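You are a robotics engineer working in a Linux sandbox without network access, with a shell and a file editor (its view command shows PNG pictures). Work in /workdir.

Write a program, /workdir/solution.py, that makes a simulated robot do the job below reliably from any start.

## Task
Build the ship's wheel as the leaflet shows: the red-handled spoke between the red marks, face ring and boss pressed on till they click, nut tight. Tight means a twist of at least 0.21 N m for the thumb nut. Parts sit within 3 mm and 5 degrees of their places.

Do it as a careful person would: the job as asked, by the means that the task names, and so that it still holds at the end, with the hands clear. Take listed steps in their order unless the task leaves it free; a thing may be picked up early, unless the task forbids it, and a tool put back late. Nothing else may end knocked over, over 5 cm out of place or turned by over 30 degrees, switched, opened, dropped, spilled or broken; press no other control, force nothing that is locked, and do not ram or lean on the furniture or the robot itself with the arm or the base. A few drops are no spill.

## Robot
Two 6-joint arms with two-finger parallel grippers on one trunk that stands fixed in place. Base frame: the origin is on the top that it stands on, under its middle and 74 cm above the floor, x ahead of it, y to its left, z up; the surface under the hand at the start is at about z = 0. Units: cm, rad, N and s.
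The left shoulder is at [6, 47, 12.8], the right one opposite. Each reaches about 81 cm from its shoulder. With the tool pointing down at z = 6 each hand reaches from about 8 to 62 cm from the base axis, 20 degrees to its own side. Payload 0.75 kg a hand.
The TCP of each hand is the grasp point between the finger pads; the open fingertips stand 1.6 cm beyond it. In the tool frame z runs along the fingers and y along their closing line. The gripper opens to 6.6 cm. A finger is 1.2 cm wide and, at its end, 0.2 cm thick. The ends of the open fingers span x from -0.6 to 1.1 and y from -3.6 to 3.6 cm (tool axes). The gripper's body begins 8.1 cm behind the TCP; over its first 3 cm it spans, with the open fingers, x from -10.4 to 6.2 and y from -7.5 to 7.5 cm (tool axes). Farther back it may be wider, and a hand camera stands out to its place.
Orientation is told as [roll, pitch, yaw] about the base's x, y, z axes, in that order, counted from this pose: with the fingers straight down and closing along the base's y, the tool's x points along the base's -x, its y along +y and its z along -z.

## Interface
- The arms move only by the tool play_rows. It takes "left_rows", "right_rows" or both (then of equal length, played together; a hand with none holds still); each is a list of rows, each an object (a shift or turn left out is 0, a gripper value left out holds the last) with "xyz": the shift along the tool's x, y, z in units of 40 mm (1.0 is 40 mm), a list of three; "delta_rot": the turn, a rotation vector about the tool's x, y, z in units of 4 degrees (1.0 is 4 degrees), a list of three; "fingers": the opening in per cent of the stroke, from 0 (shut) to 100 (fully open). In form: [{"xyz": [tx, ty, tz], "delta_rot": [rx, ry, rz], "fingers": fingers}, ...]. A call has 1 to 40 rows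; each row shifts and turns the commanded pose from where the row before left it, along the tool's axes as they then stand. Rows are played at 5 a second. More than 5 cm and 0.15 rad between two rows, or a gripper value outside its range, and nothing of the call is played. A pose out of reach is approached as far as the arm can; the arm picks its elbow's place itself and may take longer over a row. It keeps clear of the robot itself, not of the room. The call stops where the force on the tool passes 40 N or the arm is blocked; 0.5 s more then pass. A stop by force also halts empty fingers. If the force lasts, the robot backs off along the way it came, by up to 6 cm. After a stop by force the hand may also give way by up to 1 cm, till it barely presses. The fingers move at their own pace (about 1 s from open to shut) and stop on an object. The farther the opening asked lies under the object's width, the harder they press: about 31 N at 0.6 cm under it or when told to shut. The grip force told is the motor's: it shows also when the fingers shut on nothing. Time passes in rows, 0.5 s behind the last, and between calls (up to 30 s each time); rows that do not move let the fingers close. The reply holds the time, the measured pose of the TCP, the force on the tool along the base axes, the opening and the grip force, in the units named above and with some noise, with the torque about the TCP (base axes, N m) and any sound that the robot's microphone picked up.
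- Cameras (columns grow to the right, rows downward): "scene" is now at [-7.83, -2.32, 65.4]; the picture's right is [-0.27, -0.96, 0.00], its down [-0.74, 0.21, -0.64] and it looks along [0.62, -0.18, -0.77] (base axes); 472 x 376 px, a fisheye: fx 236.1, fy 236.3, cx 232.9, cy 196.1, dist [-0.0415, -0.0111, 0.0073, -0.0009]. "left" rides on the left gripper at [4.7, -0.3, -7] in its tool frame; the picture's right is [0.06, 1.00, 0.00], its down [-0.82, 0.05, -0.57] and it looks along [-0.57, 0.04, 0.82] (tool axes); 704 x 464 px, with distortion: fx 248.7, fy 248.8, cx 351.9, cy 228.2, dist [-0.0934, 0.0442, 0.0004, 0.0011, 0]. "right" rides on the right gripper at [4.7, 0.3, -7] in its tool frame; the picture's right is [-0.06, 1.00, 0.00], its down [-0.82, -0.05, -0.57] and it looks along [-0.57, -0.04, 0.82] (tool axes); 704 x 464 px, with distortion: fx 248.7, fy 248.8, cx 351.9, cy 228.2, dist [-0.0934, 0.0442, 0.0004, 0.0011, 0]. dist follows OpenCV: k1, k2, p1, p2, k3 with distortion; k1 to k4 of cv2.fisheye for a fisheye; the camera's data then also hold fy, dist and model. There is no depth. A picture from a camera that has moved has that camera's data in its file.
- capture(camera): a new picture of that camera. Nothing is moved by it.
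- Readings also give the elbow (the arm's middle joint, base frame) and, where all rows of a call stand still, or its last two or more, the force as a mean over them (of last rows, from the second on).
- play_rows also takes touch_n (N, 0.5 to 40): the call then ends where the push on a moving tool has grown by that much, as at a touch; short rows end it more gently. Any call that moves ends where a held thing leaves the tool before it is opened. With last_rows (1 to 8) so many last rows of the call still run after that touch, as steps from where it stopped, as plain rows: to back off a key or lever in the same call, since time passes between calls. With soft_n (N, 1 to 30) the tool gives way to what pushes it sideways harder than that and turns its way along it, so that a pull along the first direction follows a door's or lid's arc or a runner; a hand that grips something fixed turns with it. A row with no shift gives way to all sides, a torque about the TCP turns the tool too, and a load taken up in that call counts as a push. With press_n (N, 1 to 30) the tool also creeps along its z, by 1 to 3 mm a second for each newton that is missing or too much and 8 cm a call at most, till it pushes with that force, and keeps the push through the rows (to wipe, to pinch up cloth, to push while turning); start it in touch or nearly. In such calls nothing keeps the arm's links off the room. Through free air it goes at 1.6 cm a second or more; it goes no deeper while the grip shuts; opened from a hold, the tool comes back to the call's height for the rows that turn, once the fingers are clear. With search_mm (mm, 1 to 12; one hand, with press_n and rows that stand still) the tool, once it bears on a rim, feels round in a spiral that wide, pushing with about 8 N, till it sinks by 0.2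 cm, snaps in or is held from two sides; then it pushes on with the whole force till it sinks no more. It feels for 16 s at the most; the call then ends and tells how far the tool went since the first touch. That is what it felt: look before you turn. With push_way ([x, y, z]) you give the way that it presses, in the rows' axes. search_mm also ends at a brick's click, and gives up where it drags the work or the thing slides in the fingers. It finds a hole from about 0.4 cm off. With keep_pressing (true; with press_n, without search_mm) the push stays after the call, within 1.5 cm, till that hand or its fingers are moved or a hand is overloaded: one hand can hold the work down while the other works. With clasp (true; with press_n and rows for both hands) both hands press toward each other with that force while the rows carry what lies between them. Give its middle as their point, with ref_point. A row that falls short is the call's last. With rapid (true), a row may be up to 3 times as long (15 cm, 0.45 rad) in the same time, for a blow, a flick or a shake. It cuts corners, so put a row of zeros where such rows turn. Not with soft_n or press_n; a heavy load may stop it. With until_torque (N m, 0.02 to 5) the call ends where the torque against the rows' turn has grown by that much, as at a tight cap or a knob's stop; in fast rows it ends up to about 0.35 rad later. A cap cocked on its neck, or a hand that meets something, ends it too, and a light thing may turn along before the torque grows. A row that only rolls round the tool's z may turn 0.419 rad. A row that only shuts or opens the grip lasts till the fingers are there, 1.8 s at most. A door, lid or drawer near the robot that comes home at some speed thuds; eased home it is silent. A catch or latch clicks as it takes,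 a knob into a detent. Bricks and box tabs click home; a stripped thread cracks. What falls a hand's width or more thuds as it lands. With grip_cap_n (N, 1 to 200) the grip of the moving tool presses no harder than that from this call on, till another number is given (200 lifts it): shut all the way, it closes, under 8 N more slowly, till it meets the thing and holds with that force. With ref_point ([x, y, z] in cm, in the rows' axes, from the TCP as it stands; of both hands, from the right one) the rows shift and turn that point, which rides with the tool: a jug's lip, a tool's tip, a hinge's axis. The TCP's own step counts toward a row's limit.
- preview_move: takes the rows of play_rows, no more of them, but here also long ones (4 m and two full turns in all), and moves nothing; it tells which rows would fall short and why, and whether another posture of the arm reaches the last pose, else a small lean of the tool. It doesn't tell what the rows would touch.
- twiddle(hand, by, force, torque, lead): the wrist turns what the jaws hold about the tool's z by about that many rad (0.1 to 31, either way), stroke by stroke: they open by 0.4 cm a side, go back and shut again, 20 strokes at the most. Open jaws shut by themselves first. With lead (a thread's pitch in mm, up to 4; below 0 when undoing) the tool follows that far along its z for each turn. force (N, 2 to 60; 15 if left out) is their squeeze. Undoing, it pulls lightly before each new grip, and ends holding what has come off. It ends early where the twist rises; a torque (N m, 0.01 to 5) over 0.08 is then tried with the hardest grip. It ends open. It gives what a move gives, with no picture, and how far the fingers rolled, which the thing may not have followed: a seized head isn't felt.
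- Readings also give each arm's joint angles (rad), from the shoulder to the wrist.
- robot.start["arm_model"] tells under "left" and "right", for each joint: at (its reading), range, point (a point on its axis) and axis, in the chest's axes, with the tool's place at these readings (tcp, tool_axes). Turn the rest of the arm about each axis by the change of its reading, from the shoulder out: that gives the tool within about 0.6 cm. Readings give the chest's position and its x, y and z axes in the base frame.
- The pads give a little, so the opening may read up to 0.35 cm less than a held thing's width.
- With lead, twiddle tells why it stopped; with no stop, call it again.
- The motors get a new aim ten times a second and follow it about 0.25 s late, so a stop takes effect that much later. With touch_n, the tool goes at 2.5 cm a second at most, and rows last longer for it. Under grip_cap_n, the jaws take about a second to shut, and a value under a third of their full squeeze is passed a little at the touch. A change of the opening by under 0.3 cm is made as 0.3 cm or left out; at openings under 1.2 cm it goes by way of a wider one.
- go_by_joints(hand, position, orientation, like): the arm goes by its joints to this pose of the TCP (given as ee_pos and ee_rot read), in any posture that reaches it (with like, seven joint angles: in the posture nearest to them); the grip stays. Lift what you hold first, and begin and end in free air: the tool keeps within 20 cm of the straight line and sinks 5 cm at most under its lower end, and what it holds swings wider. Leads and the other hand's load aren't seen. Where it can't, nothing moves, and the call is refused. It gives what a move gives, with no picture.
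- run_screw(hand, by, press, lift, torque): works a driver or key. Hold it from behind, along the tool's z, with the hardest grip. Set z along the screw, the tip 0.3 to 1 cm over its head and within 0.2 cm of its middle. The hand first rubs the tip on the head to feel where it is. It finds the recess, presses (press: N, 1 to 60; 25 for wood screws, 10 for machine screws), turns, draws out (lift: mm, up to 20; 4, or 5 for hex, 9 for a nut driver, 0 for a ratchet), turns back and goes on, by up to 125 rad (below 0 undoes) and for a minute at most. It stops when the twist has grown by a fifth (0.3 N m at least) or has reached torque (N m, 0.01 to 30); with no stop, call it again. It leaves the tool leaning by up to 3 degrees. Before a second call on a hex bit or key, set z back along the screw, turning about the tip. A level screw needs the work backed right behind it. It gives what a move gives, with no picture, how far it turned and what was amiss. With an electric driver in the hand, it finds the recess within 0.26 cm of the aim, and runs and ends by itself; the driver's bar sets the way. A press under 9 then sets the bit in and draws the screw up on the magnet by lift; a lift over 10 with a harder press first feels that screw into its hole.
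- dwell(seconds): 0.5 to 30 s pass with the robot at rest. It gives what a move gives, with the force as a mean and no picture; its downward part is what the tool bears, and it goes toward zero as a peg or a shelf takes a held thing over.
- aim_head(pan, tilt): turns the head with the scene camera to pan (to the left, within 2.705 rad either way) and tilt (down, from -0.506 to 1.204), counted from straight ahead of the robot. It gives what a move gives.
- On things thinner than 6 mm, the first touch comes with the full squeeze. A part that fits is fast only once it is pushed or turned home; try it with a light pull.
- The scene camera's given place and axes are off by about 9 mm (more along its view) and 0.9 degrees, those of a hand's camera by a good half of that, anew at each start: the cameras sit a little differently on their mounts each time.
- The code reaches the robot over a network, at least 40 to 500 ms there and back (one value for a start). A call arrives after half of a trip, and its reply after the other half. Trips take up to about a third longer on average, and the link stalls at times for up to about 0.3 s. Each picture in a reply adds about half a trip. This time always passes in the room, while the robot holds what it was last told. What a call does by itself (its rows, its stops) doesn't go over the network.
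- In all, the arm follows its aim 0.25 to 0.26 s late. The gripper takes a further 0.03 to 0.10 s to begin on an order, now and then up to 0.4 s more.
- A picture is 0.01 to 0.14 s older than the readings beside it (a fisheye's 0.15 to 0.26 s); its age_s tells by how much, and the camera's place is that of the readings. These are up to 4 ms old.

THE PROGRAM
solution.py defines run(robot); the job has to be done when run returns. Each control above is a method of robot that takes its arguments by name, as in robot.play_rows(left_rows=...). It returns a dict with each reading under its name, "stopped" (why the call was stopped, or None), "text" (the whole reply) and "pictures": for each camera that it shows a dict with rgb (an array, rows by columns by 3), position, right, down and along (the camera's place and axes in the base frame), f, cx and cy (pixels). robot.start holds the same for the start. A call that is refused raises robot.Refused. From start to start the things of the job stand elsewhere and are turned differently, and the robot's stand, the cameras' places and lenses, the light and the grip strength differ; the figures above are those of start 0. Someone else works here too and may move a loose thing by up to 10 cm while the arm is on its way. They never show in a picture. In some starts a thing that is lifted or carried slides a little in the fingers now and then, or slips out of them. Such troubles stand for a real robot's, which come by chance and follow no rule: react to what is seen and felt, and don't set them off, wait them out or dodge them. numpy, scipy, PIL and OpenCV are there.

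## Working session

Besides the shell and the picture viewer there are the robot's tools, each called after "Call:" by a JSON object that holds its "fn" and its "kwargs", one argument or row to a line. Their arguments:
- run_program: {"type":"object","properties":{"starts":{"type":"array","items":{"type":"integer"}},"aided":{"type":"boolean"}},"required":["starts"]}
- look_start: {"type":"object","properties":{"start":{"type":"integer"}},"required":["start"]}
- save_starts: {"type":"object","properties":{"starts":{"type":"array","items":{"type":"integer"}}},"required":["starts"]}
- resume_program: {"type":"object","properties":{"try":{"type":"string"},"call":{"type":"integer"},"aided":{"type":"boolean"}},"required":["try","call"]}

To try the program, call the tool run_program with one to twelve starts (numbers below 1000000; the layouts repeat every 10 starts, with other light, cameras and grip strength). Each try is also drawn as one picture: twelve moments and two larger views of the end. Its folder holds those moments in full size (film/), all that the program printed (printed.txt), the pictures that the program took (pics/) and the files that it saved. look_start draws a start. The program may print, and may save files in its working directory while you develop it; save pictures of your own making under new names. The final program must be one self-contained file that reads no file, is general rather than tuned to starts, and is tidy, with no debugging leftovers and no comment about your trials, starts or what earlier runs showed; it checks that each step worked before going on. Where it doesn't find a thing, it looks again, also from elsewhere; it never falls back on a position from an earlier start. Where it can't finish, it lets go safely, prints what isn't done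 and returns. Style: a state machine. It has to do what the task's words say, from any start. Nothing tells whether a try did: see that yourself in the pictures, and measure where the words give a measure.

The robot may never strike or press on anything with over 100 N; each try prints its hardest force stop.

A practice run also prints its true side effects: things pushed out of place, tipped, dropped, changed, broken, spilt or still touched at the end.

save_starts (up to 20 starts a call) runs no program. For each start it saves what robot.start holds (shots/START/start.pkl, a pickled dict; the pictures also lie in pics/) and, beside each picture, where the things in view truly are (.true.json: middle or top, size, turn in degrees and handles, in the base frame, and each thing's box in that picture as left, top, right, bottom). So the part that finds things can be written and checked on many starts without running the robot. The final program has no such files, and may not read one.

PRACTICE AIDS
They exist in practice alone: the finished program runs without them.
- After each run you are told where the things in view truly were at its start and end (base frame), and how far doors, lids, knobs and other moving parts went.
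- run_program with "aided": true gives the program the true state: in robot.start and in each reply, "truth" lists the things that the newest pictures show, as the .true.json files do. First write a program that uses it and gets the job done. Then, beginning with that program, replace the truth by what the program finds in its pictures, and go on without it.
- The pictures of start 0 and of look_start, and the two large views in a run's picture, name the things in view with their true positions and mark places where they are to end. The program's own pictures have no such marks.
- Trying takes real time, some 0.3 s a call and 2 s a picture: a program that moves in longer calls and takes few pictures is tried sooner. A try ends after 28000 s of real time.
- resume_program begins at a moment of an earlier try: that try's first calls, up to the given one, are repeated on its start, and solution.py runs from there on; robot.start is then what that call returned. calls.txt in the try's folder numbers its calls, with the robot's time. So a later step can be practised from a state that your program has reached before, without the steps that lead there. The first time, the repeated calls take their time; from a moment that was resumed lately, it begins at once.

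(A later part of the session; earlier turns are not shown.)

```bash
cd /workdir && ls && ls tmp | head -50 && wc -l src/*.py && cp -r src tmp/src_v8 2>/dev/null; cp tmp/final_v7.py solution.py; ls tmp/src_v8
```

```text
build.py
dev
pics
runs
shots
solution.py
src
start0
tmp
a.png
a.py
b1.txt
b2.txt
c.py
cmp.py
ed.py
ed1.py
ed2.py
ed3.py
ed4.py
f1.txt
f2.txt
final_v7.py
kerr.pkl
m.png
m2.png
m3.png
prof
scenes.png
sol_full.py
sol_practice.py
src_v1
src_v2
src_v3
src_v4
src_v5
src_v6
src_v7
t1.py
t2.py
t3.py
t4.py
t5.py
w10.pkl
w10b.pkl
  130 src/a_geometry.py
  240 src/b_view.py
  153 src/c_models.py
  253 src/d_parts.py
  330 src/e_arm.py
  811 src/f_job.py
 1917 total
a_geometry.py
b_view.py
c_models.py
d_parts.py
e_arm.py
f_job.py
```

```bash
cd /workdir && cat src/f_job.py
```

```text
# ---------------------------------------------------------------- the job

@dataclass(eq=False)
class Step:
    """One part and its place on the wheel, with how it is handled."""
    part: Part
    place: np.ndarray
    turns: np.ndarray       # turns about its z that leave the place the same
    rolls: tuple            # the same about its x
    grasps: list            # (pose of the tool on the part, cost), each also for the turns
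    width: float            # the opening at which it is held
    gape: float             # the opening around it
    hover: float            # the height over its place at which it is lined up
    rest: float             # the height over its place at which it rests before it is fastened
    play: tuple             # how far it shifts and turns in the fingers as a rule, along its own axes
    side: int               # the side on which it is looked for first
    setbacks: int = 0


def grasp_at(point, yaw, pitch=0.0):
    """The tool's pose with the low end of its fingertips on either side of a point."""
    axes = tool_axes(yaw, pitch)
    return pose(point - axes @ (max(0, -1.3 * pitch), 0, 1.6), axes)


def leaflet_steps():
    clock = np.arange(12) * PI / 6
    rolls = (0, 0.15, -0.15, 0.3, -0.3)
    spoke_grasps = [(pose(rotation=turn([roll, 0, 0])) @ grasp_at(-0.65 * UP, yaw, pitch), abs(pitch) + 0.05 * yaw)
                    for roll, yaw, pitch in product(rolls, (0, PI), rolls + (0.45, -0.45))]
    ring_grasps = [(grasp_at(EYELETS[0] * [1, 1, 0] + 0.05 * UP, yaw), 0) for yaw in (PI / 2, -PI / 2)]
    disc_grasps, boss_grasps = ([(grasp_at(height * UP, 0, pitch), 2 * abs(pitch)) for pitch in (0, 0.2, -0.2, 0.4, -0.4)]
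                                for height in (0.17, 0.6))
    spoke_play, disc_play = (0.3, 0.1, 0.05, 0.001, 0.05, 0.02), (0.15, 0.1, 0.1, 0.02, 0.03, 0.001)
    boss_play = (0.15, 0.03, 0.1, 0.001, 0.001, 0.001)
    spokes = [Step(SPOKE if k else RED_SPOKE, level(5.37 * heading(k * PI / 4) + 2.63 * UP, k * PI / 4), clock[:1],
                   rolls, spoke_grasps, 1.25, 3.2, 1.7, 0, spoke_play, 1) for k in range(8)]
    return spokes + [
        Step(RING, level(3.25 * UP, PI / 8), clock[::3], (0,), ring_grasps, 2.0, 4.4, 1.4, 0.25, Ring.DOUBT, -1),
        Step(PLATE, pose(3.28 * UP), clock, (0,), disc_grasps, 5.35, 6.6, 3.3, 0, disc_play, -1),
        Step(NUT, pose(4.27 * UP), clock, (0,), disc_grasps, 2.8, 4.8, 2.35, 0.75, disc_play, -1),
        Step(BOSS, pose(5.38 * UP), clock, (0,), boss_grasps, 2.45, 4.4, 1.25, 0.2, boss_play, -1)]


def strain(arm, goal, lowest=6.5):
    """How awkward a pose and the way down to it are; infinite where they can't be had."""
    low, high = arm.reach(goal, lowest), arm.reach(shifted(goal, 5 * UP))
    if low is None or high is None:
        return np.inf
    crowding = max(arm.crowding(low), arm.crowding(arm.solve(arm.over(goal, 11))))
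    far_ahead = max(0, carry(goal, Arm.BODY)[:, 0].max() - 46)
    cost = 2 * max(0, 0.85 - high[2]) + 0.03 * abs(low[5]) + 0.8 * crowding + 0.05 * far_ahead
    return cost if crowding < 2.5 else np.inf


def upright_grasps(arm, point):
    """Poses with the fingertips at a point, facing away from the shoulder and leaning ever more."""
    return [grasp_at(point, bearing(point - arm.shoulder), pitch) for pitch in (0, -0.2, 0.2, -0.4)]


def easiest(arm, goals, way=(0, 0, 0)):
    """The least awkward of some poses, also once shifted that way; the first ones are preferred. None if none will do."""
    costs = [max(strain(arm, goal), strain(arm, shifted(goal, way))) + 0.1 * rank for rank, goal in enumerate(goals)]
    return goals[np.argmin(costs)] if np.isfinite(min(costs)) else None


def viewpoint(arm, target, distance, yaw, slant=0.34):
    """A pose in which the hand's camera sees a target, at that slant from the fingers' direction; or None."""
    away = unit((target - arm.shoulder) * [1, 1, 0])
    for lean in (0, 0.15, -0.15, 0.3, -0.3, 0.45, 0.6):
        axes = turn(np.cross(away, UP) * lean) @ tool_axes(yaw, slant - 0.09)
        goal = pose(target - axes @ (distance * turn([0, -slant, 0]) @ UP + arm.mount[:3, 3]), axes)
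        joints = arm.reach(goal)
        if joints is not None and arm.crowding(joints) < 0.5 and carry(goal, Arm.BODY)[:, 0].max() < 54:
            return goal
    return None


def park(arm):
    if arm.tool[1, 3] * arm.sign < 28 or arm.tool[2, 3] < 16:
        arm.travel(pose((29, 34 * arm.sign, 20), tool_axes(0)), 16)


class Job:
    """The state machine. Each state is a method that returns the next one; trouble in any of them leads to recover."""
    PATIENCE = 12
    LOOKOUTS = np.array([(x, y, 2.0) for x in (33, 43, 22) for y in (36, -36, 12, -12)])
    TIGHT, WRIST_FRICTION, SWING = 0.21, 0.08, 2.2

    def __init__(self, robot):
        self.robot = robot
        self.arms = Arm(robot, "right"), Arm(robot, "left")
        self.arm, self.uncalibrated = self.arms[0], list(self.arms)
        self.steps, self.done = leaflet_steps(), []
        self.wheel_at, self.wheel_home, self.slides = dict.fromkeys(self.arms, pose()), None, 0
        self.trouble = self.failed = None
        self.take_up_step()

    def take_up_step(self):
        self.wheel = Wheel([(step.part.shape, step.place) for step in self.done])
        self.hint = self.lying = self.origin = self.grasp = self.picked_at = self.held = self.place = None
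        self.tried, self.plans, self.goes, self.twist = [], 0, 0, 0
        self.handled = self.astray = self.pressed = self.bore_pull = False
        for arm in self.arms:
            arm.heard = ""

    @property
    def step(self):
        return self.steps[0]

    @property
    def part(self):
        return self.step.part

    @property
    def other(self):
        return self.arms[self.arm is self.arms[0]]

    @property
    def eye(self):
        """The arm that watches the part go onto the wheel; the ring is too wide for the camera of the hand that holds it."""
        return self.other if self.part is RING else self.arm

    @property
    def clearance(self):
        """The height at which the part is carried; the ring may swing down between the fingers."""
        return 15 if self.part is RING else 11

    @property
    def fast(self):
        """Whether the part has been tightened, has clicked home or has borne a pull."""
        clicked = any(sound in arm.heard for arm in self.arms for sound in ("snap", "click"))
        return self.twist > self.TIGHT or (clicked and self.part in (RING, BOSS)) or self.bore_pull

    @property
    def holding(self):
        return self.held is not None and 0.55 * self.step.width < self.arm.opening < self.step.width + 0.5

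    def run(self):
        state = self.find_wheel
        while state:
            if DEBUG: DEBUG.state(self, state)  #DBG
            try:
                state = state()
            except (Trouble, self.robot.Refused) as trouble:
                print(f"Setback with the {self.part.name}: {trouble}.")
                if DEBUG: DEBUG.trouble(self, trouble)  #DBG
                self.trouble, self.failed = trouble, state
                self.step.setbacks += 1
                state = self.recover if self.step.setbacks < self.PATIENCE else self.give_up

    def use(self, arm):
        self.arm = arm
        park(self.other)

    # The wheel

    def find_wheel(self):
        picture = self.robot.start["pictures"]["scene"]
        if self.trouble:
            for arm in self.arms:
                park(arm)
            self.robot.aim_head(pan=(0, 0.35, -0.35)[self.step.setbacks % 3], tilt=0.95)
            picture = self.robot.capture(camera="scene")["pictures"]["scene"]
        middle = self.wheel.sweep(View(picture), (28, 0), 30, 0, 1)[0][:3, 3]
        self.note_wheel(self.arm, level(middle, bearing(self.wheel_at[self.arm][:, 0])))
        if self.wheel_home is None:
            self.wheel_home = middle
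        return self.calibrate if self.uncalibrated else self.survey

    def note_wheel(self, arm, frame):
        """The arms' calibrations differ a little, so each keeps the wheel's pose as it saw it, until the wheel moves."""
        change = offset(self.wheel_at[arm], frame)
        moved_away = norm(change[:2]) > 3.5 or abs(change[5]) > 0.15
        self.wheel_at.update(dict.fromkeys(self.arms if moved_away else [arm], frame))

    def calibrate(self):
        """Calibrates one arm: its camera by its fingers, then its joints by the wheel as seen from several sides."""
        arm = self.uncalibrated[0]
        self.use(arm)
        park(arm)
        views, openings = [], []
        for opening in (2.5, Arm.STROKE):
            arm.set_opening(opening)
            views.insert(0, arm.look())
            openings.insert(0, arm.opening)
        if arm.calibrate_mount(views, openings) < 0.6:
            arm.travel(pose((30, (10 + 3 * self.step.setbacks) * arm.sign, 20), tool_axes(0)), 16)
            raise Trouble("the fingers can't be made out")
        sightings, yaw_seen, arm.offsets = [], None, np.zeros(6)
        for yaw, distance in ((0, 26), (-1.5, 20), (-2.4, 16), (0.1, 14), (1.2, 18)):
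            middle = self.wheel_at[arm][:3, 3]
            goal = viewpoint(arm, middle + 3 * UP, distance, yaw * arm.sign)
            if goal is not None:
                arm.travel(goal, 14)
                view = arm.look()
                fit = self.wheel.find(view, middle, yaw_seen)
                if fit.good():
                    sightings.append((view.joints, inv(view.pose) @ fit.pose))
                    if not arm.calibrate_joints(sightings):
                        raise WheelLost("the sightings of the wheel don't agree")
                    self.note_wheel(arm, arm.tool @ arm.mount @ sightings[-1][1])
                    yaw_seen = bearing(self.wheel_at[arm][:, 0])
                if DEBUG: DEBUG.log("sighting", arm.side, fit.quality, self.wheel_at[arm][:3, 3])  #DBG
        if len(sightings) < 3:
            self.uncalibrated.reverse()
            raise WheelLost("the wheel can't be made out")
        self.uncalibrated.remove(arm)
        return self.make_room

    def make_room(self):
        """A wheel that has been shifted is slid back by its stud to where it lay, so that the handles have room."""
        arm = self.arm
        way = (self.wheel_home - self.wheel_at[arm][:3, 3]) * [1, 1, 0]
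        if norm(way) > 4 and self.slides < 2 and len(self.done) <= 8 and not self.handled:
            stud = carry(self.wheel_at[arm], 4.5 * UP)
            goal = easiest(arm, upright_grasps(arm, stud), way)
            if goal is not None:
                self.slides += 1
                arm.set_opening(3.5)
                arm.travel(shifted(goal, 4 * UP))
                self.sight_wheel(arm, arm.look())
                arm.move(shifted(goal, carry(self.wheel_at[arm], 4.5 * UP) - stud), step=1.2)
                arm.set_opening(0)
                if not 0.35 < arm.opening < 1.1:
                    raise WheelLost("the wheel's stud is not in the fingers")
                arm.move(shifted(arm.tool, way), step=1.2)
                self.note_wheel(arm, shifted(self.wheel_at[arm], way))
                arm.ease()
                arm.set_opening(3.5)
                return self.survey
        return self.calibrate if self.uncalibrated else self.find_part

    def sight_wheel(self, arm, view):
        before = self.wheel_at[arm]
        fit = self.wheel.follow(view, before)
        if not fit.good(0.6, 80):
            fit = max(fit, self.wheel.find(view, before[:3, 3], bearing(before[:, 0])), key=Fit.merit)
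        if DEBUG: DEBUG.log("wheel", fit.quality, fit.count, DEBUG.mm(offset(before, fit.pose)), DEBUG.brief(self.wheel))  #DBG
        if not fit.good(0.5, 80) or tilt(fit.pose) > 0.1:
            raise WheelLost("the wheel is not where it was")
        self.note_wheel(arm, fit.pose)

    def seen_in_place(self, step, arm, view):
        """Whether a view shows a part in its place or, as long as it isn't fastened, resting just over it."""
        place = self.wheel_at[arm] @ step.place
        rest = step.rest if step is self.step and not self.fast else 0
        guesses = [shifted(place, height * UP) for height in sorted({0, rest / 2, rest})]
        fit = max(step.part.fit(view, guesses, 4),
                  *(fit_outline(view, step.part.shape, guess, np.repeat([0.03, 0.002], 3), (3, 2, 2)) for guess in guesses),
                  key=Fit.merit)
        miss = offset(place, fit.pose)
        if DEBUG: DEBUG.log("in place?", step.part.name, fit.quality, fit.count, DEBUG.mm(miss), DEBUG.brief(step.part, step))  #DBG
        return (step.part.confirms(view, fit) and norm(miss[:2]) < 0.25 and -0.7 < miss[2] < rest + 0.35
                and norm(miss[3:]) < (0.03 if step.part is RING else 0.06))

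    def sight_ring(self, view):
        """Masks a ring that lies on the wheel out of a view. Off its pins it is astray and has to be taken off."""
        place = self.wheel_at[self.arm] @ self.step.place
        fits = RING.find_all(view, place[:3, 3], 22, lambda frame: norm((frame - place)[:3, 3]) < 22)
        if not fits:
            return view
        frame = max(fits, key=Fit.merit).pose
        miss, self.hint = offset(place, frame), frame[:3, 3]
        if DEBUG: DEBUG.log("astray?", DEBUG.mm(miss), DEBUG.brief(RING))  #DBG
        self.astray = not self.fast and (norm(miss[:2]) > 0.6 or norm([*miss[3:5], wrap(miss[5], PI / 2)]) > 0.06)
        return view.without(RING_SHAPE, frame)

    def survey(self):
        """Looks the wheel over. Spokes that have left their slots are taken up again."""
        arm = self.arm
        self.use(arm)
        arm.set_opening(Arm.STROKE)
        unseen, placed = [] if len(self.done) > 8 or self.fast else list(self.done), self.fast
        for yaw, distance in ((0, 22), (-1.6, 20), (1.2, 20), (-2.6, 20)):
            goal = viewpoint(arm, self.wheel_at[arm][:3, 3] + 3 * UP, distance, yaw * arm.sign)
            if goal is not None:
                arm.travel(goal, 14)
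                view, self.astray = arm.look(), False
                bare = self.sight_ring(view) if self.part is RING and self.handled else view
                if self.astray and not placed:
                    return self.find_part
                self.sight_wheel(arm, bare)
                unseen = [step for step in unseen if not self.seen_in_place(step, arm, view)]
                placed = placed or (self.handled and self.seen_in_place(self.step, arm, view))
                if not unseen and (placed or yaw or not self.handled):
                    break
        if unseen:
            self.done = [step for step in self.done if step not in unseen]
            self.steps = unseen + self.steps
            self.take_up_step()
            self.hint, self.handled = (self.wheel_at[arm] @ self.step.place)[:3, 3], True
            raise Trouble("it has left its slot")
        return self.fasten if placed else self.make_room

    # Taking a part

    def find_part(self):
        if self.lying is not None:
< truncated lines 302-484 >
...; from upside down it first comes onto its rim.
        """
        self.sight_tumbled()
        arm, upside_down = self.arm, tilt(self.lying) > 2.4
        middle = carry(self.lying, Tumbled.MIDDLE)
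        spot = middle if self.origin is None else self.origin[:3, 3] + 1.2 * UP
        slants = ((0.67, -0.9), (-0.9, 0.67)) if upside_down else ((0.4, -0.6), (-0.5, 0.5), (0, -0.9), (-0.23, 0.67))
        for first, last in slants:
            yaws = self.step.turns if upside_down else [bearing(self.lying[:, 2]) + PI * (last > first)]
            start, end = self.slanted_grasp(middle, yaws, first), self.slanted_grasp(spot, self.step.turns, last)
            if start is not None and end is not None:
                break
        else:
            raise PartLost("it is out of reach")
        if DEBUG: DEBUG.log("turn up", first, last, start[:3, 3], start[:3, 2], end[:3, 3], end[:3, 2])  #DBG
        arm.set_opening(self.step.gape)
        arm.travel(shifted(start, 3 * UP))
        arm.move(start, step=0.7)
        arm.ease()
        arm.set_opening(0)
        if abs(arm.opening - self.step.width) > 0.5:
            raise Trouble("it is not in the fingers")
        arm.travel(shifted(end, 2 * UP))
        arm.move(end, step=0.7)
        self.free_hands()
        self.hint, self.lying = spot, None
        raise PartLost("it had tumbled")

    # Putting it on the wheel

    def goal(self, height):
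        """The tool's pose for the held part to be that high over its place."""
        return self.wheel_at[self.arm] @ shifted(self.place, height * UP) @ inv(self.held)

    def watch_from_the_side(self, arm):
        axes = turn([-0.5 * arm.sign, 0, 0]) @ tool_axes(0, 0.25)
        eye = self.wheel_at[arm][:3, 3] + 4 * UP - 24 * axes @ [-0.3, 0, 0.95]
        arm.set_opening(Arm.STROKE)
        arm.travel(pose(eye - axes @ arm.mount[:3, 3], axes), 16)

    def carry(self):
        arm = self.arm
        if self.part is RING and not self.goes:
            self.watch_from_the_side(self.other)
            self.sight_wheel(self.other, self.other.look())
        self.place = self.best_place(arm, inv(self.held), arm.tool, {})[1]
        self.goes, self.pressed = self.goes + 1, False
        arm.travel(self.goal(5), self.clearance)
        return self.line_up

    def measure(self, least=0.45):
        """Sees the held part and the wheel in one picture; gives the part's offset from its place."""
        arm, eye = self.arm, self.eye
        self.feel_held()
        view = eye.look()
        if self.part is RING:
            fit = RING.fit(view, [self.wheel_at[eye] @ inv(self.wheel_at[arm]) @ arm.tool @ self.held], 0)
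        else:
            fit = self.part.in_fingers(view, arm.tool, self.held, self.grasp, self.step.play)
        if DEBUG: DEBUG.log("held", fit.quality, fit.count, DEBUG.mm(offset(inv(self.grasp), inv(arm.tool) @ self.wheel_at[arm] @ inv(self.wheel_at[eye]) @ fit.pose)))  #DBG
        if not fit.good(least):
            raise Trouble("it can't be made out in the fingers")
        self.sight_wheel(eye, view.without(self.part.shape, fit.pose))
        on_wheel = inv(self.wheel_at[eye]) @ fit.pose
        self.held = inv(arm.tool) @ self.wheel_at[arm] @ on_wheel
        miss = difference(on_wheel, self.place)
        if self.part not in (RING, SPOKE, RED_SPOKE):
            self.place, miss[5] = self.place @ level((0, 0, 0), miss[5]), 0
        if DEBUG: DEBUG.log("  off", DEBUG.mm(miss), DEBUG.brief(self.part, self.step))  #DBG
        return miss

    def line_up(self):
        arm, hover = self.arm, self.step.hover
        miss = self.measure()
        if norm(miss[:2]) > 2.5:
            raise Trouble("its place has moved")
        if norm(miss[:2]) > 0.8:
            arm.move(self.goal(miss[2]))
        for round_ in range(10):
            arm.move(self.goal(hover))
            miss, slack = self.measure(), 1 + 0.15 * round_
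            if (norm(miss[:2]) < 0.08 * slack and abs(miss[2] - hover) < 0.25 * slack
                    and norm([*miss[3:5], 2 * miss[5]]) < 0.02 * slack):
                return self.lower
        raise Trouble("it can't be lined up")

    def lower(self):
        arm, rest = self.arm, self.step.rest
        for height in (self.step.hover - 1.2, rest)[self.part is not PLATE:]:
            arm.move(self.goal(height if self.part is BOSS else height - 0.15), step=0.9)
            miss = self.measure(0.3)
            if miss[2] > height + 0.2:
                arm.push(4)
                miss = self.measure(0.3)
            if miss[2] > height + 0.3 or norm(miss[:2]) > 0.3:
                raise Trouble("it has caught on something")
        return self.press_held_boss if self.part is BOSS else self.release

    def release(self):
        arm = self.arm
        self.held = None
        arm.ease()
        arm.set_opening(min(self.step.width + 1.5, Arm.STROKE))
        arm.move(shifted(arm.tool, 4 * UP))
        return self.check

    def check(self):
        eye = self.eye
        view = eye.look()
        self.hint = (self.wheel_at[eye] @ self.step.place)[:3, 3]
        self.sight_wheel(eye, view.without(self.part.shape, self.wheel_at[eye] @ self.step.place))
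        if not self.seen_in_place(self.step, eye, view) and not self.fast:
            raise Trouble("it isn't seen in its place")
        return self.fasten

    # Fastening it

    def fasten(self):
        ways = {RING: self.press_ring, NUT: self.screw_nut, BOSS: self.press_loose_boss}
        if self.part in ways and not self.fast:
            return self.find_part if self.pressed else ways[self.part]
        if len(self.steps) == 1:
            return self.finish
        self.done.append(self.steps.pop(0))
        self.take_up_step()
        if self.part is RING:
            self.arm = self.other
            return self.survey
        return self.find_part

    @staticmethod
    def set_down_on(arm, goal):
        arm.set_opening(0)
        arm.travel(shifted(goal, 1.2 * UP))
        arm.move(shifted(goal, 0.05 * UP), step=0.7)

    def press(self, arms, forces):
        """Pushes harder and harder, up to one stage beyond the click."""
        for force in forces:
            clicked = self.fast
            play({arm: arm.rows_to_push(force, 8) + STILL for arm in arms})
            if DEBUG: DEBUG.log("press", force, self.fast, [(arm.tool[:3, 3], arm.reply[arm.side + "_ft_force"]) for arm in arms])  #DBG
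            if clicked:
                break
        play({arm: arm.rows_to_push(0, 5) for arm in arms})

    def press_ring(self):
        """Both hands press on the ring, opposite each other, so that it goes down level."""
        across = heading(PI / 2 + (0, 0.35, -0.35)[self.step.setbacks % 3])
        for arm in (self.arm, self.other):
            outward = arm.sign * across
            spot = self.wheel_at[arm][:3, 3] + 8.5 * outward + 4.7 * UP
            leaning = pose(spot, turn(0.2 * np.cross(UP, outward)))
            self.set_down_on(arm, leaning @ grasp_at(0 * UP, bearing(across) - PI / 2))
        self.press(self.arms, (18, 23, 28))
        self.pressed = True
        for arm in self.arms:
            arm.rise(10.5)
        if not self.fast:
            raise Trouble("it doesn't click")
        self.watch_from_the_side(self.other)
        return self.check

    def press_held_boss(self):
        self.press([self.arm], (14, 17))
        return self.release

    def press_loose_boss(self):
        """Out of the fingers the boss can right itself on the stud; their shut tips press it home."""
        arm, self.pressed = self.arm, True
        top = carry(self.wheel_at[arm] @ self.step.place, (BOSS_SHAPE.height + self.step.rest) * UP)
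        goal = easiest(arm, upright_grasps(arm, top))
        if goal is None:
            raise Trouble("it is out of reach")
        self.set_down_on(arm, goal)
        self.press([arm], (14, 20, 26))
        arm.rise(11.5)
        if not self.fast:
            raise Trouble("it doesn't click")
        return self.check

    def try_by_pull(self):
        """A click may go unheard. A part that is fast takes the wheel along when it is lifted a little."""
        arm, eye, start = self.arm, self.eye, self.arm.tool
        held, self.held, wheels = self.held, None, []
        if eye is not arm:
            self.watch_from_the_side(eye)
        spot, to_eye = carry(inv(self.wheel_at[arm]), start[:3, 3]), self.wheel_at[eye] @ inv(self.wheel_at[arm])
        for lift in np.arange(6) * 0.4:
            arm.move(shifted(start, lift * UP))
            self.sight_wheel(eye, eye.look().without(self.part.shape, to_eye @ arm.tool @ held))
            wheels.append(self.wheel_at[eye])
            rise = (carry(wheels[-1], spot) - carry(wheels[0], spot))[2]
            if DEBUG: DEBUG.log("pull", rise, arm.tool[2, 3] - start[2, 3], arm.opening, DEBUG.brief(self.wheel), DEBUG.brief(self.part))  #DBG
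            if rise > 0.35:
                arm.move(start, step=0.6)
                self.bore_pull, self.wheel_at[eye] = True, wheels[0]
                return self.release
        self.held = held
        return self.carry

    def around_nut(self, height):
        """The upright tool around the nut at that height over its seat, with the wrist wound back for a stroke."""
        nut = carry(self.wheel_at[self.arm] @ self.step.place, height * UP)
        return grasp_at(nut + 0.27 * UP, bearing(nut - self.arm.shoulder) + self.SWING)

    def sight_nut(self, height):
        """The height over its seat of the nut on the stud."""
        arm = self.arm
        view = arm.look()
        self.sight_wheel(arm, view.without(NUT_SHAPE, self.wheel_at[arm] @ shifted(self.step.place, height * UP)))
        seat = self.wheel_at[arm] @ self.step.place
        fit = max((fit_outline(view, NUT_SHAPE, shifted(seat, start * UP), (0.03, 0.03, 1, 0.005, 0.005, 0.001))
                   for start in (height, 0.1, 0.7)), key=Fit.merit)
        if DEBUG: DEBUG.log("nut", fit.quality, DEBUG.mm(offset(seat, fit.pose)), DEBUG.brief(NUT))  #DBG
        if not fit.good(0.5):
            raise Trouble("it isn't seen on the stud")
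        return offset(seat, fit.pose)[2]

    def screw_nut(self):
        """Runs the nut down stroke by stroke with the nearer arm, and tightens it."""
        self.use(min(self.arms, key=lambda arm: norm(self.wheel_at[arm][:3, 3] - arm.shoulder) - 3 * (arm is self.arm)))
        arm, heights, twists = self.arm, [self.step.rest], []
        arm.set_opening(self.step.gape)
        arm.travel(shifted(self.around_nut(heights[-1]), 2 * UP))
        while len(twists) < 3 and self.twist < self.TIGHT + 0.07:
            heights.append(self.sight_nut(heights[-1]))
            if len(heights) > 22 or (len(heights) > 6 and heights[-1] > max(0.1, heights[-6] - 0.12)):
                raise Trouble("it doesn't run down the thread")
            arm.settle(self.around_nut(heights[-1]), 0.1)
            arm.set_opening(0)
            if abs(arm.opening - self.step.width) > 0.35:
                raise Trouble("it is not in the fingers")
            start = arm.joints[5]
            play({arm: arm.rows_to_push(4, 3)})
            stroke = arm.rows_to_roll(2 * self.SWING, 0.3 if heights[-1] > 0.25 else 0.14)
            if play({arm: stroke}, until_torque=0.12) and heights[-1] < 0.25:
                twists.append(self.tighten())
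                self.twist = max(twists)
            arm.ease()
            arm.set_opening(self.step.gape)
            if len(twists) < 3 and self.twist < self.TIGHT + 0.07:
                play({arm: arm.rows_to_roll(-abs(arm.joints[5] - start), 0.35) + STILL})
        arm.move(shifted(arm.tool, 4 * UP))
        if not self.fast:
            raise Trouble("it doesn't get tight")
        return self.check

    def tighten(self):
        """Creeps on with the nut, pressing the wheel onto the table so that it stays; gives the greatest twist."""
        arm, twist = self.arm, 0
        height = arm.tool[2, 3]
        arm.push(10)
        for _ in range(13):
            play({arm: arm.rows_to_roll(0.04, 0.03) + STILL})
            if DEBUG: DEBUG.log("creep", arm.tool[2, 3] - height, arm.opening, arm.reply[arm.side + "_ft_force"], arm.reply[arm.side + "_moment"])  #DBG
            if arm.tool[2, 3] < height - 0.3:
                break
            twist = max(twist, arm.reply[arm.side + "_moment"][2] - self.WRIST_FRICTION)
            if twist > self.TIGHT + 0.07:
                break
        return twist

    # After trouble, and the end

    def put_back(self):
        """Sets the held part down where it lay at first or, failing that, where it was last taken from."""
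        arm = self.arm
        if self.part is RING:
            park(self.other)
        goal = easiest(arm, [self.origin @ level((0, 0, 0), angle) @ inv(self.held) for angle in self.step.turns])
        goal = self.picked_at if goal is None else goal
        arm.travel(shifted(goal, 2 * UP), self.clearance)
        arm.move(goal, step=0.7)
        self.hint, self.handled, self.astray = (goal @ self.held)[:3, 3], False, False

    def set_aside(self):
        self.put_back()
        self.free_hands()
        return self.survey

    def free_hands(self):
        """Lets go where the hands are and lifts them."""
        self.held = None
        for arm in (self.arm, self.other):
            arm.ease()
            if arm is self.arm and arm.opening < self.step.gape - 0.3:
                arm.set_opening(self.step.gape)
            arm.rise(11.5)

    def recover(self):
        """A part that is still held gets further goes and is then put back. Else the hands let go and look anew."""
        if isinstance(self.trouble, PartLost):
            return self.find_part
        self.arm.ease()
        if self.holding and not self.fast:
            if self.goes < 3 and not self.astray and not isinstance(self.trouble, WheelLost):
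                return self.carry
            if self.failed != self.recover:
                self.put_back()
        elif self.held is not None:
            self.hint = (self.arm.tool @ self.held)[:3, 3] * [1, 1, 0] + 2 * UP
        self.free_hands()
        return self.find_wheel if self.uncalibrated or isinstance(self.trouble, WheelLost) else self.survey

    def withdraw(self):
        for arm in (self.arm, self.other):
            try:
                park(arm)
            except (Trouble, self.robot.Refused) as trouble:
                print(f"The {arm.side} hand stays where it is: {trouble}.")

    def give_up(self):
        for action in (self.put_back, self.free_hands)[not self.holding or self.fast:]:
            try:
                action()
            except (Trouble, self.robot.Refused) as trouble:
                print(f"While letting go: {trouble}.")
        self.withdraw()
        print("Not done: " + ", ".join(step.part.name for step in self.steps) + ".")

    def finish(self):
        self.withdraw()
        print("The wheel is built.")


def run(robot):
    Job(robot).run()
```

```bash
cd /workdir && sed -n 298,490p src/f_job.py
```

```text
    # Taking a part

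    def find_part(self):
        if self.lying is not None:
            self.tried.append((self.lying[:3, 3], (self.lying @ self.grasp)[:3, :3]))
        self.lying, self.grasp = None, pose()
        start = self.LOOKOUTS[int(self.step.side < 0)] if self.hint is None else self.hint
        lookouts = sorted(self.LOOKOUTS, key=lambda target: norm(target - start))
        for target in lookouts if self.hint is None else [np.clip(start, (18, -44, 2), (46, 44, 2))] + lookouts:
            arm = self.arms[int(target[1] + 8 * self.step.side > 0)]
            goal = viewpoint(arm, target, 30, 0, 0.2)
            if goal is None:
                continue
            self.use(arm)
            arm.set_opening(Arm.STROKE)
            arm.travel(goal)
            view = arm.look()
            fits = self.part.find_all(view, target, 20, self.to_be_had) + self.find_tumbled(view, target, 20)
            if DEBUG: DEBUG.log("found", [(round(float(f.quality), 2), f.pose[:3, 3].round(1).tolist()) for f in fits[:6]])  #DBG
            if fits:
                self.note_lying(max(fits, key=lambda fit: fit.merit() / (1 + len(self.tries_at(fit.pose)))).pose)
                self.plans = 0
                return self.plan_grasp
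        raise Trouble("it can't be found")

    def find_tumbled(self, view, middle, half):
        """Fits of a small part that has been handled, as it may lie beside the wheel after a fall."""
        def beside_wheel(frame):
            return self.to_be_had(frame) and norm((frame - self.wheel_at[self.arm])[:2, 3]) > 13 and frame[0, 3] < 48

        model = TUMBLED.get(self.part)
        return model.find_all(view, middle, half, beside_wheel) if model and self.handled else []

    def tries_at(self, frame):
        """The tool's axes in the tries that have failed with the part lying there."""
        return [axes for spot, axes in self.tried if norm((spot - frame[:3, 3])[:2]) < 2]

    def to_be_had(self, frame):
        """Whether a part that was seen lies on the table and is none of those in the wheel."""
        built_in = any(self.part.overlap(self.wheel_at[self.arm] @ step.place, frame)
                       for step in self.done if step.part.shape is self.part.shape)
        return frame[0, 3] < 52 and abs(frame[1, 3]) < 62 and not built_in

    def note_lying(self, frame):
        self.lying = frame if tilt(frame) > 0.06 else levelled(frame)
        self.hint = frame[:3, 3]

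    def best_place(self, arm, grasp, start, known):
        """The cost and the turn of the place to which a grasp brings the part best; known keeps strains for reuse."""
        options = []
        for angle, roll in product(self.step.turns, self.step.rolls):
            place = self.step.place @ pose(rotation=turn_z(angle) @ turn([roll, 0, 0]))
            there = self.wheel_at[arm] @ place @ grasp
            key = (there.round(2) + 0.0).tobytes()
            if key not in known:
                known[key] = strain(arm, there) + 3 * abs(there[2, 1]) - 0.1 * (self.part is RING) * there[1, 3] * arm.sign
            options.append((known[key] + 0.03 * abs(wrap(bearing(there[:, 0]) - bearing(start[:, 0]))), place))
        return min(options, key=lambda option: option[0])

    def obstruction(self, arm, tool, opening):
        """The share of the open fingers that the wheel would be in the way of."""
        return self.wheel.shape.filled(carry(inv(self.wheel_at[arm]) @ tool, finger_points(opening))).mean()

    def plan_grasp(self):
        """Chooses the arm and the grasp that serve both for taking and for placing; one that has failed costs more."""
        if self.part in TUMBLED and tilt(self.lying) > 1:
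            return self.turn_up
        for arm in (self.arm, self.other):
            lying, known = self.wheel_at[arm] @ inv(self.wheel_at[self.arm]) @ self.lying, {}
            options = []
            for turned in (lying @ level((0, 0, 0), angle) for angle in self.step.turns):
                for grasp, cost in self.step.grasps:
                    start = turned @ grasp
                    cost += strain(arm, start) + 4 * abs(start[2, 1])
                    cost += 0.7 * sum(norm(axes - start[:3, :3]) < 0.8 for axes in self.tries_at(lying))
                    cost += 30 * self.obstruction(arm, start, self.step.width + 1)
                    cost -= 0.2 * self.pressed * start[1, 3] * arm.sign
                    if np.isfinite(cost):
                        options.append((cost + self.best_place(arm, grasp, start, known)[0], turned, grasp))
            cost, turned, grasp = min(options, key=lambda option: option[0], default=(np.inf, None, None))
            if np.isfinite(cost):
                self.use(arm)
                self.lying, self.grasp, self.plans = turned, grasp, self.plans + 1
                if DEBUG: DEBUG.log("grasp", arm.side, cost, (turned @ grasp)[:3, 2], tilt(lying))  #DBG
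                return self.approach
        raise PartLost("it is out of reach")

    def sight_lying(self):
        """Brings the pose of the part to be taken up to date; tells whether the grasp as planned still suits it."""
        view, part, before = self.arm.look(), self.part, self.lying
        if part is RING and norm(view.eye - before[:3, 3]) < 19:
            fit = fit_outline(view, RING_SHAPE, before, (0.2, 0.2, 0.1, 0.002, 0.002, 0.005), (3, 2, 2))
        else:
            fit = part.locate(view, before, 24)
        if DEBUG: DEBUG.log("lying", fit.quality, fit.count, fit.pose[:3, 3], DEBUG.mm(offset(self.lying, fit.pose)))  #DBG
        unmoved = fit.good(0.75) and norm((fit.pose - before)[:3, 3]) < 1.2
        fits = [fit] if (unmoved or part.confirms(view, fit)) and self.to_be_had(fit.pose) else []
        if not fits or not fit.good(0.7):
            fits += part.find_all(view, before[:3, 3], 12, self.to_be_had)
            if DEBUG: DEBUG.log("  about", [(round(float(f.quality), 2), f.pose[:3, 3].round(1).tolist()) for f in fits[:6]])  #DBG
        fits += self.find_tumbled(view, before[:3, 3], 6)
        fits = [one for one in fits if one.good(0.68 - 0.03 * self.step.setbacks)]
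        if not fits or self.plans > 4:
            raise PartLost("it is not where it was")
        self.note_lying(max(fits, key=lambda one: one.merit() * (1.05 if one is fit else 1)).pose)
        change = offset(before, self.lying)
        return norm(change[:3]) < 3 and norm(change[3:]) < 0.12

    def over_grasp(self):
        return lifted(shifted(self.lying @ self.grasp, 4 * UP), 7.5)

    def approach(self):
        arm = self.arm
        if self.part is RING:
            goal = viewpoint(arm, self.lying[:3, 3], 21, bearing(-(self.lying @ self.grasp)[:, 0]))
            if goal is not None:
                arm.travel(goal)
                if not self.sight_lying():
                    return self.plan_grasp
        arm.travel(self.over_grasp())
        cramped = self.obstruction(arm, self.lying @ self.grasp, self.step.gape)
        arm.set_opening(self.step.width + 1 if cramped else self.step.gape)
        for _ in range(4):
            if not self.sight_lying():
                return self.plan_grasp
            miss = difference(self.over_grasp(), arm.tool)
            if norm(miss[:2]) < 0.3 and abs(miss[2]) < 1 and norm(miss[3:]) < 0.04:
                break
            arm.move(self.over_grasp())
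        return self.grip

    def grip(self):
        arm, goal = self.arm, self.lying @ self.grasp
        self.handled = True
        arm.settle(shifted(goal, 1.9 * UP), 0.2)
        arm.move(goal, step=0.7)
        arm.ease()
        if difference(arm.tool, goal)[2] > 0.4:
            raise Trouble("something is in the way of the fingers")
        arm.set_opening(0)
        self.picked_at, self.held, self.goes = arm.tool, inv(arm.tool) @ self.lying, 0
        self.held[1, 3] = inv(self.grasp)[1, 3]
        if self.origin is None:
            self.origin = self.lying
        if DEBUG: DEBUG.log("gripped", arm.opening, DEBUG.mm(offset(inv(self.grasp), self.held)))  #DBG
        self.feel_held()
        if self.pressed and norm((self.lying - self.wheel_at[arm])[:2, 3]) < 1.2:
            return self.try_by_pull
        arm.move(shifted(arm.tool, 2.8 * UP))
        self.feel_held()
        return self.set_aside if self.astray else self.carry

    def feel_held(self):
        if not self.holding:
            raise Trouble("it is not in the fingers")

    def slanted_grasp(self, point, yaws, pitch):
        """The easiest pose at that slant with a point between the fingertips, clear of wheel and leaflet; or None."""
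        def cost(goal):
            body = carry(goal, Arm.BODY)
            at_wheel = (body[:, 2] < 7.5) & (norm(body[:, :2] - self.wheel_at[self.arm][:2, 3], axis=1) < 18)
            at_leaflet = (body[:, 0] > 44 + 0.4 * body[:, 2]) & (np.abs(body[:, 1]) < 34)
            blocked = (at_wheel | at_leaflet).any() or self.obstruction(self.arm, goal, 5)
            return np.inf if blocked else strain(self.arm, goal, 2)

        goal = min((pose(point, tool_axes(yaw, pitch)) @ pose((-0.3, 0, -1.1)) for yaw in yaws), key=cost)
        return goal if np.isfinite(cost(goal)) else None

    def sight_tumbled(self):
        """Looks at a tumbled part from close by and at a slant, since many things look like a disc seen edge on."""
        arm, middle = self.arm, self.lying[:3, 3]
        ahead = bearing(middle - arm.shoulder)
        yaw = ahead + (tilt(self.lying) < 2.4) * wrap(bearing(self.lying[:, 2]) - ahead, PI)
        goal = viewpoint(arm, middle - 6 * heading(yaw), 15, yaw)
        if goal is None:
            raise PartLost("it is out of reach")
        arm.travel(goal)
        fit = TUMBLED[self.part].locate(arm.look(), self.lying, 24)
        if DEBUG: DEBUG.log("tumbled", fit.quality, fit.count, fit.pose[:3, 3], tilt(fit.pose), np.degrees(bearing(fit.pose[:, 2])), DEBUG.true("red boss" if self.part is BOSS else "thumb nut"))  #DBG
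        if not fit.good(0.7):
            raise PartLost("it is not where it was")
        self.note_lying(fit.pose)

    def turn_up(self):
        """Takes a tumbled part at a slant and sets it down at the opposite one, where it lay at first.

        From its rim it then tips onto its foot; from upside down it first comes onto its rim.
        """
        self.sight_tumbled()
        arm, upside_down = self.arm, tilt(self.lying) > 2.4
        middle = carry(self.lying, Tumbled.MIDDLE)
        spot = middle if self.origin is None else self.origin[:3, 3] + 1.2 * UP
        slants = ((0.67, -0.9), (-0.9, 0.67)) if upside_down else ((0.4, -0.6), (-0.5, 0.5), (0, -0.9), (-0.23, 0.67))
```

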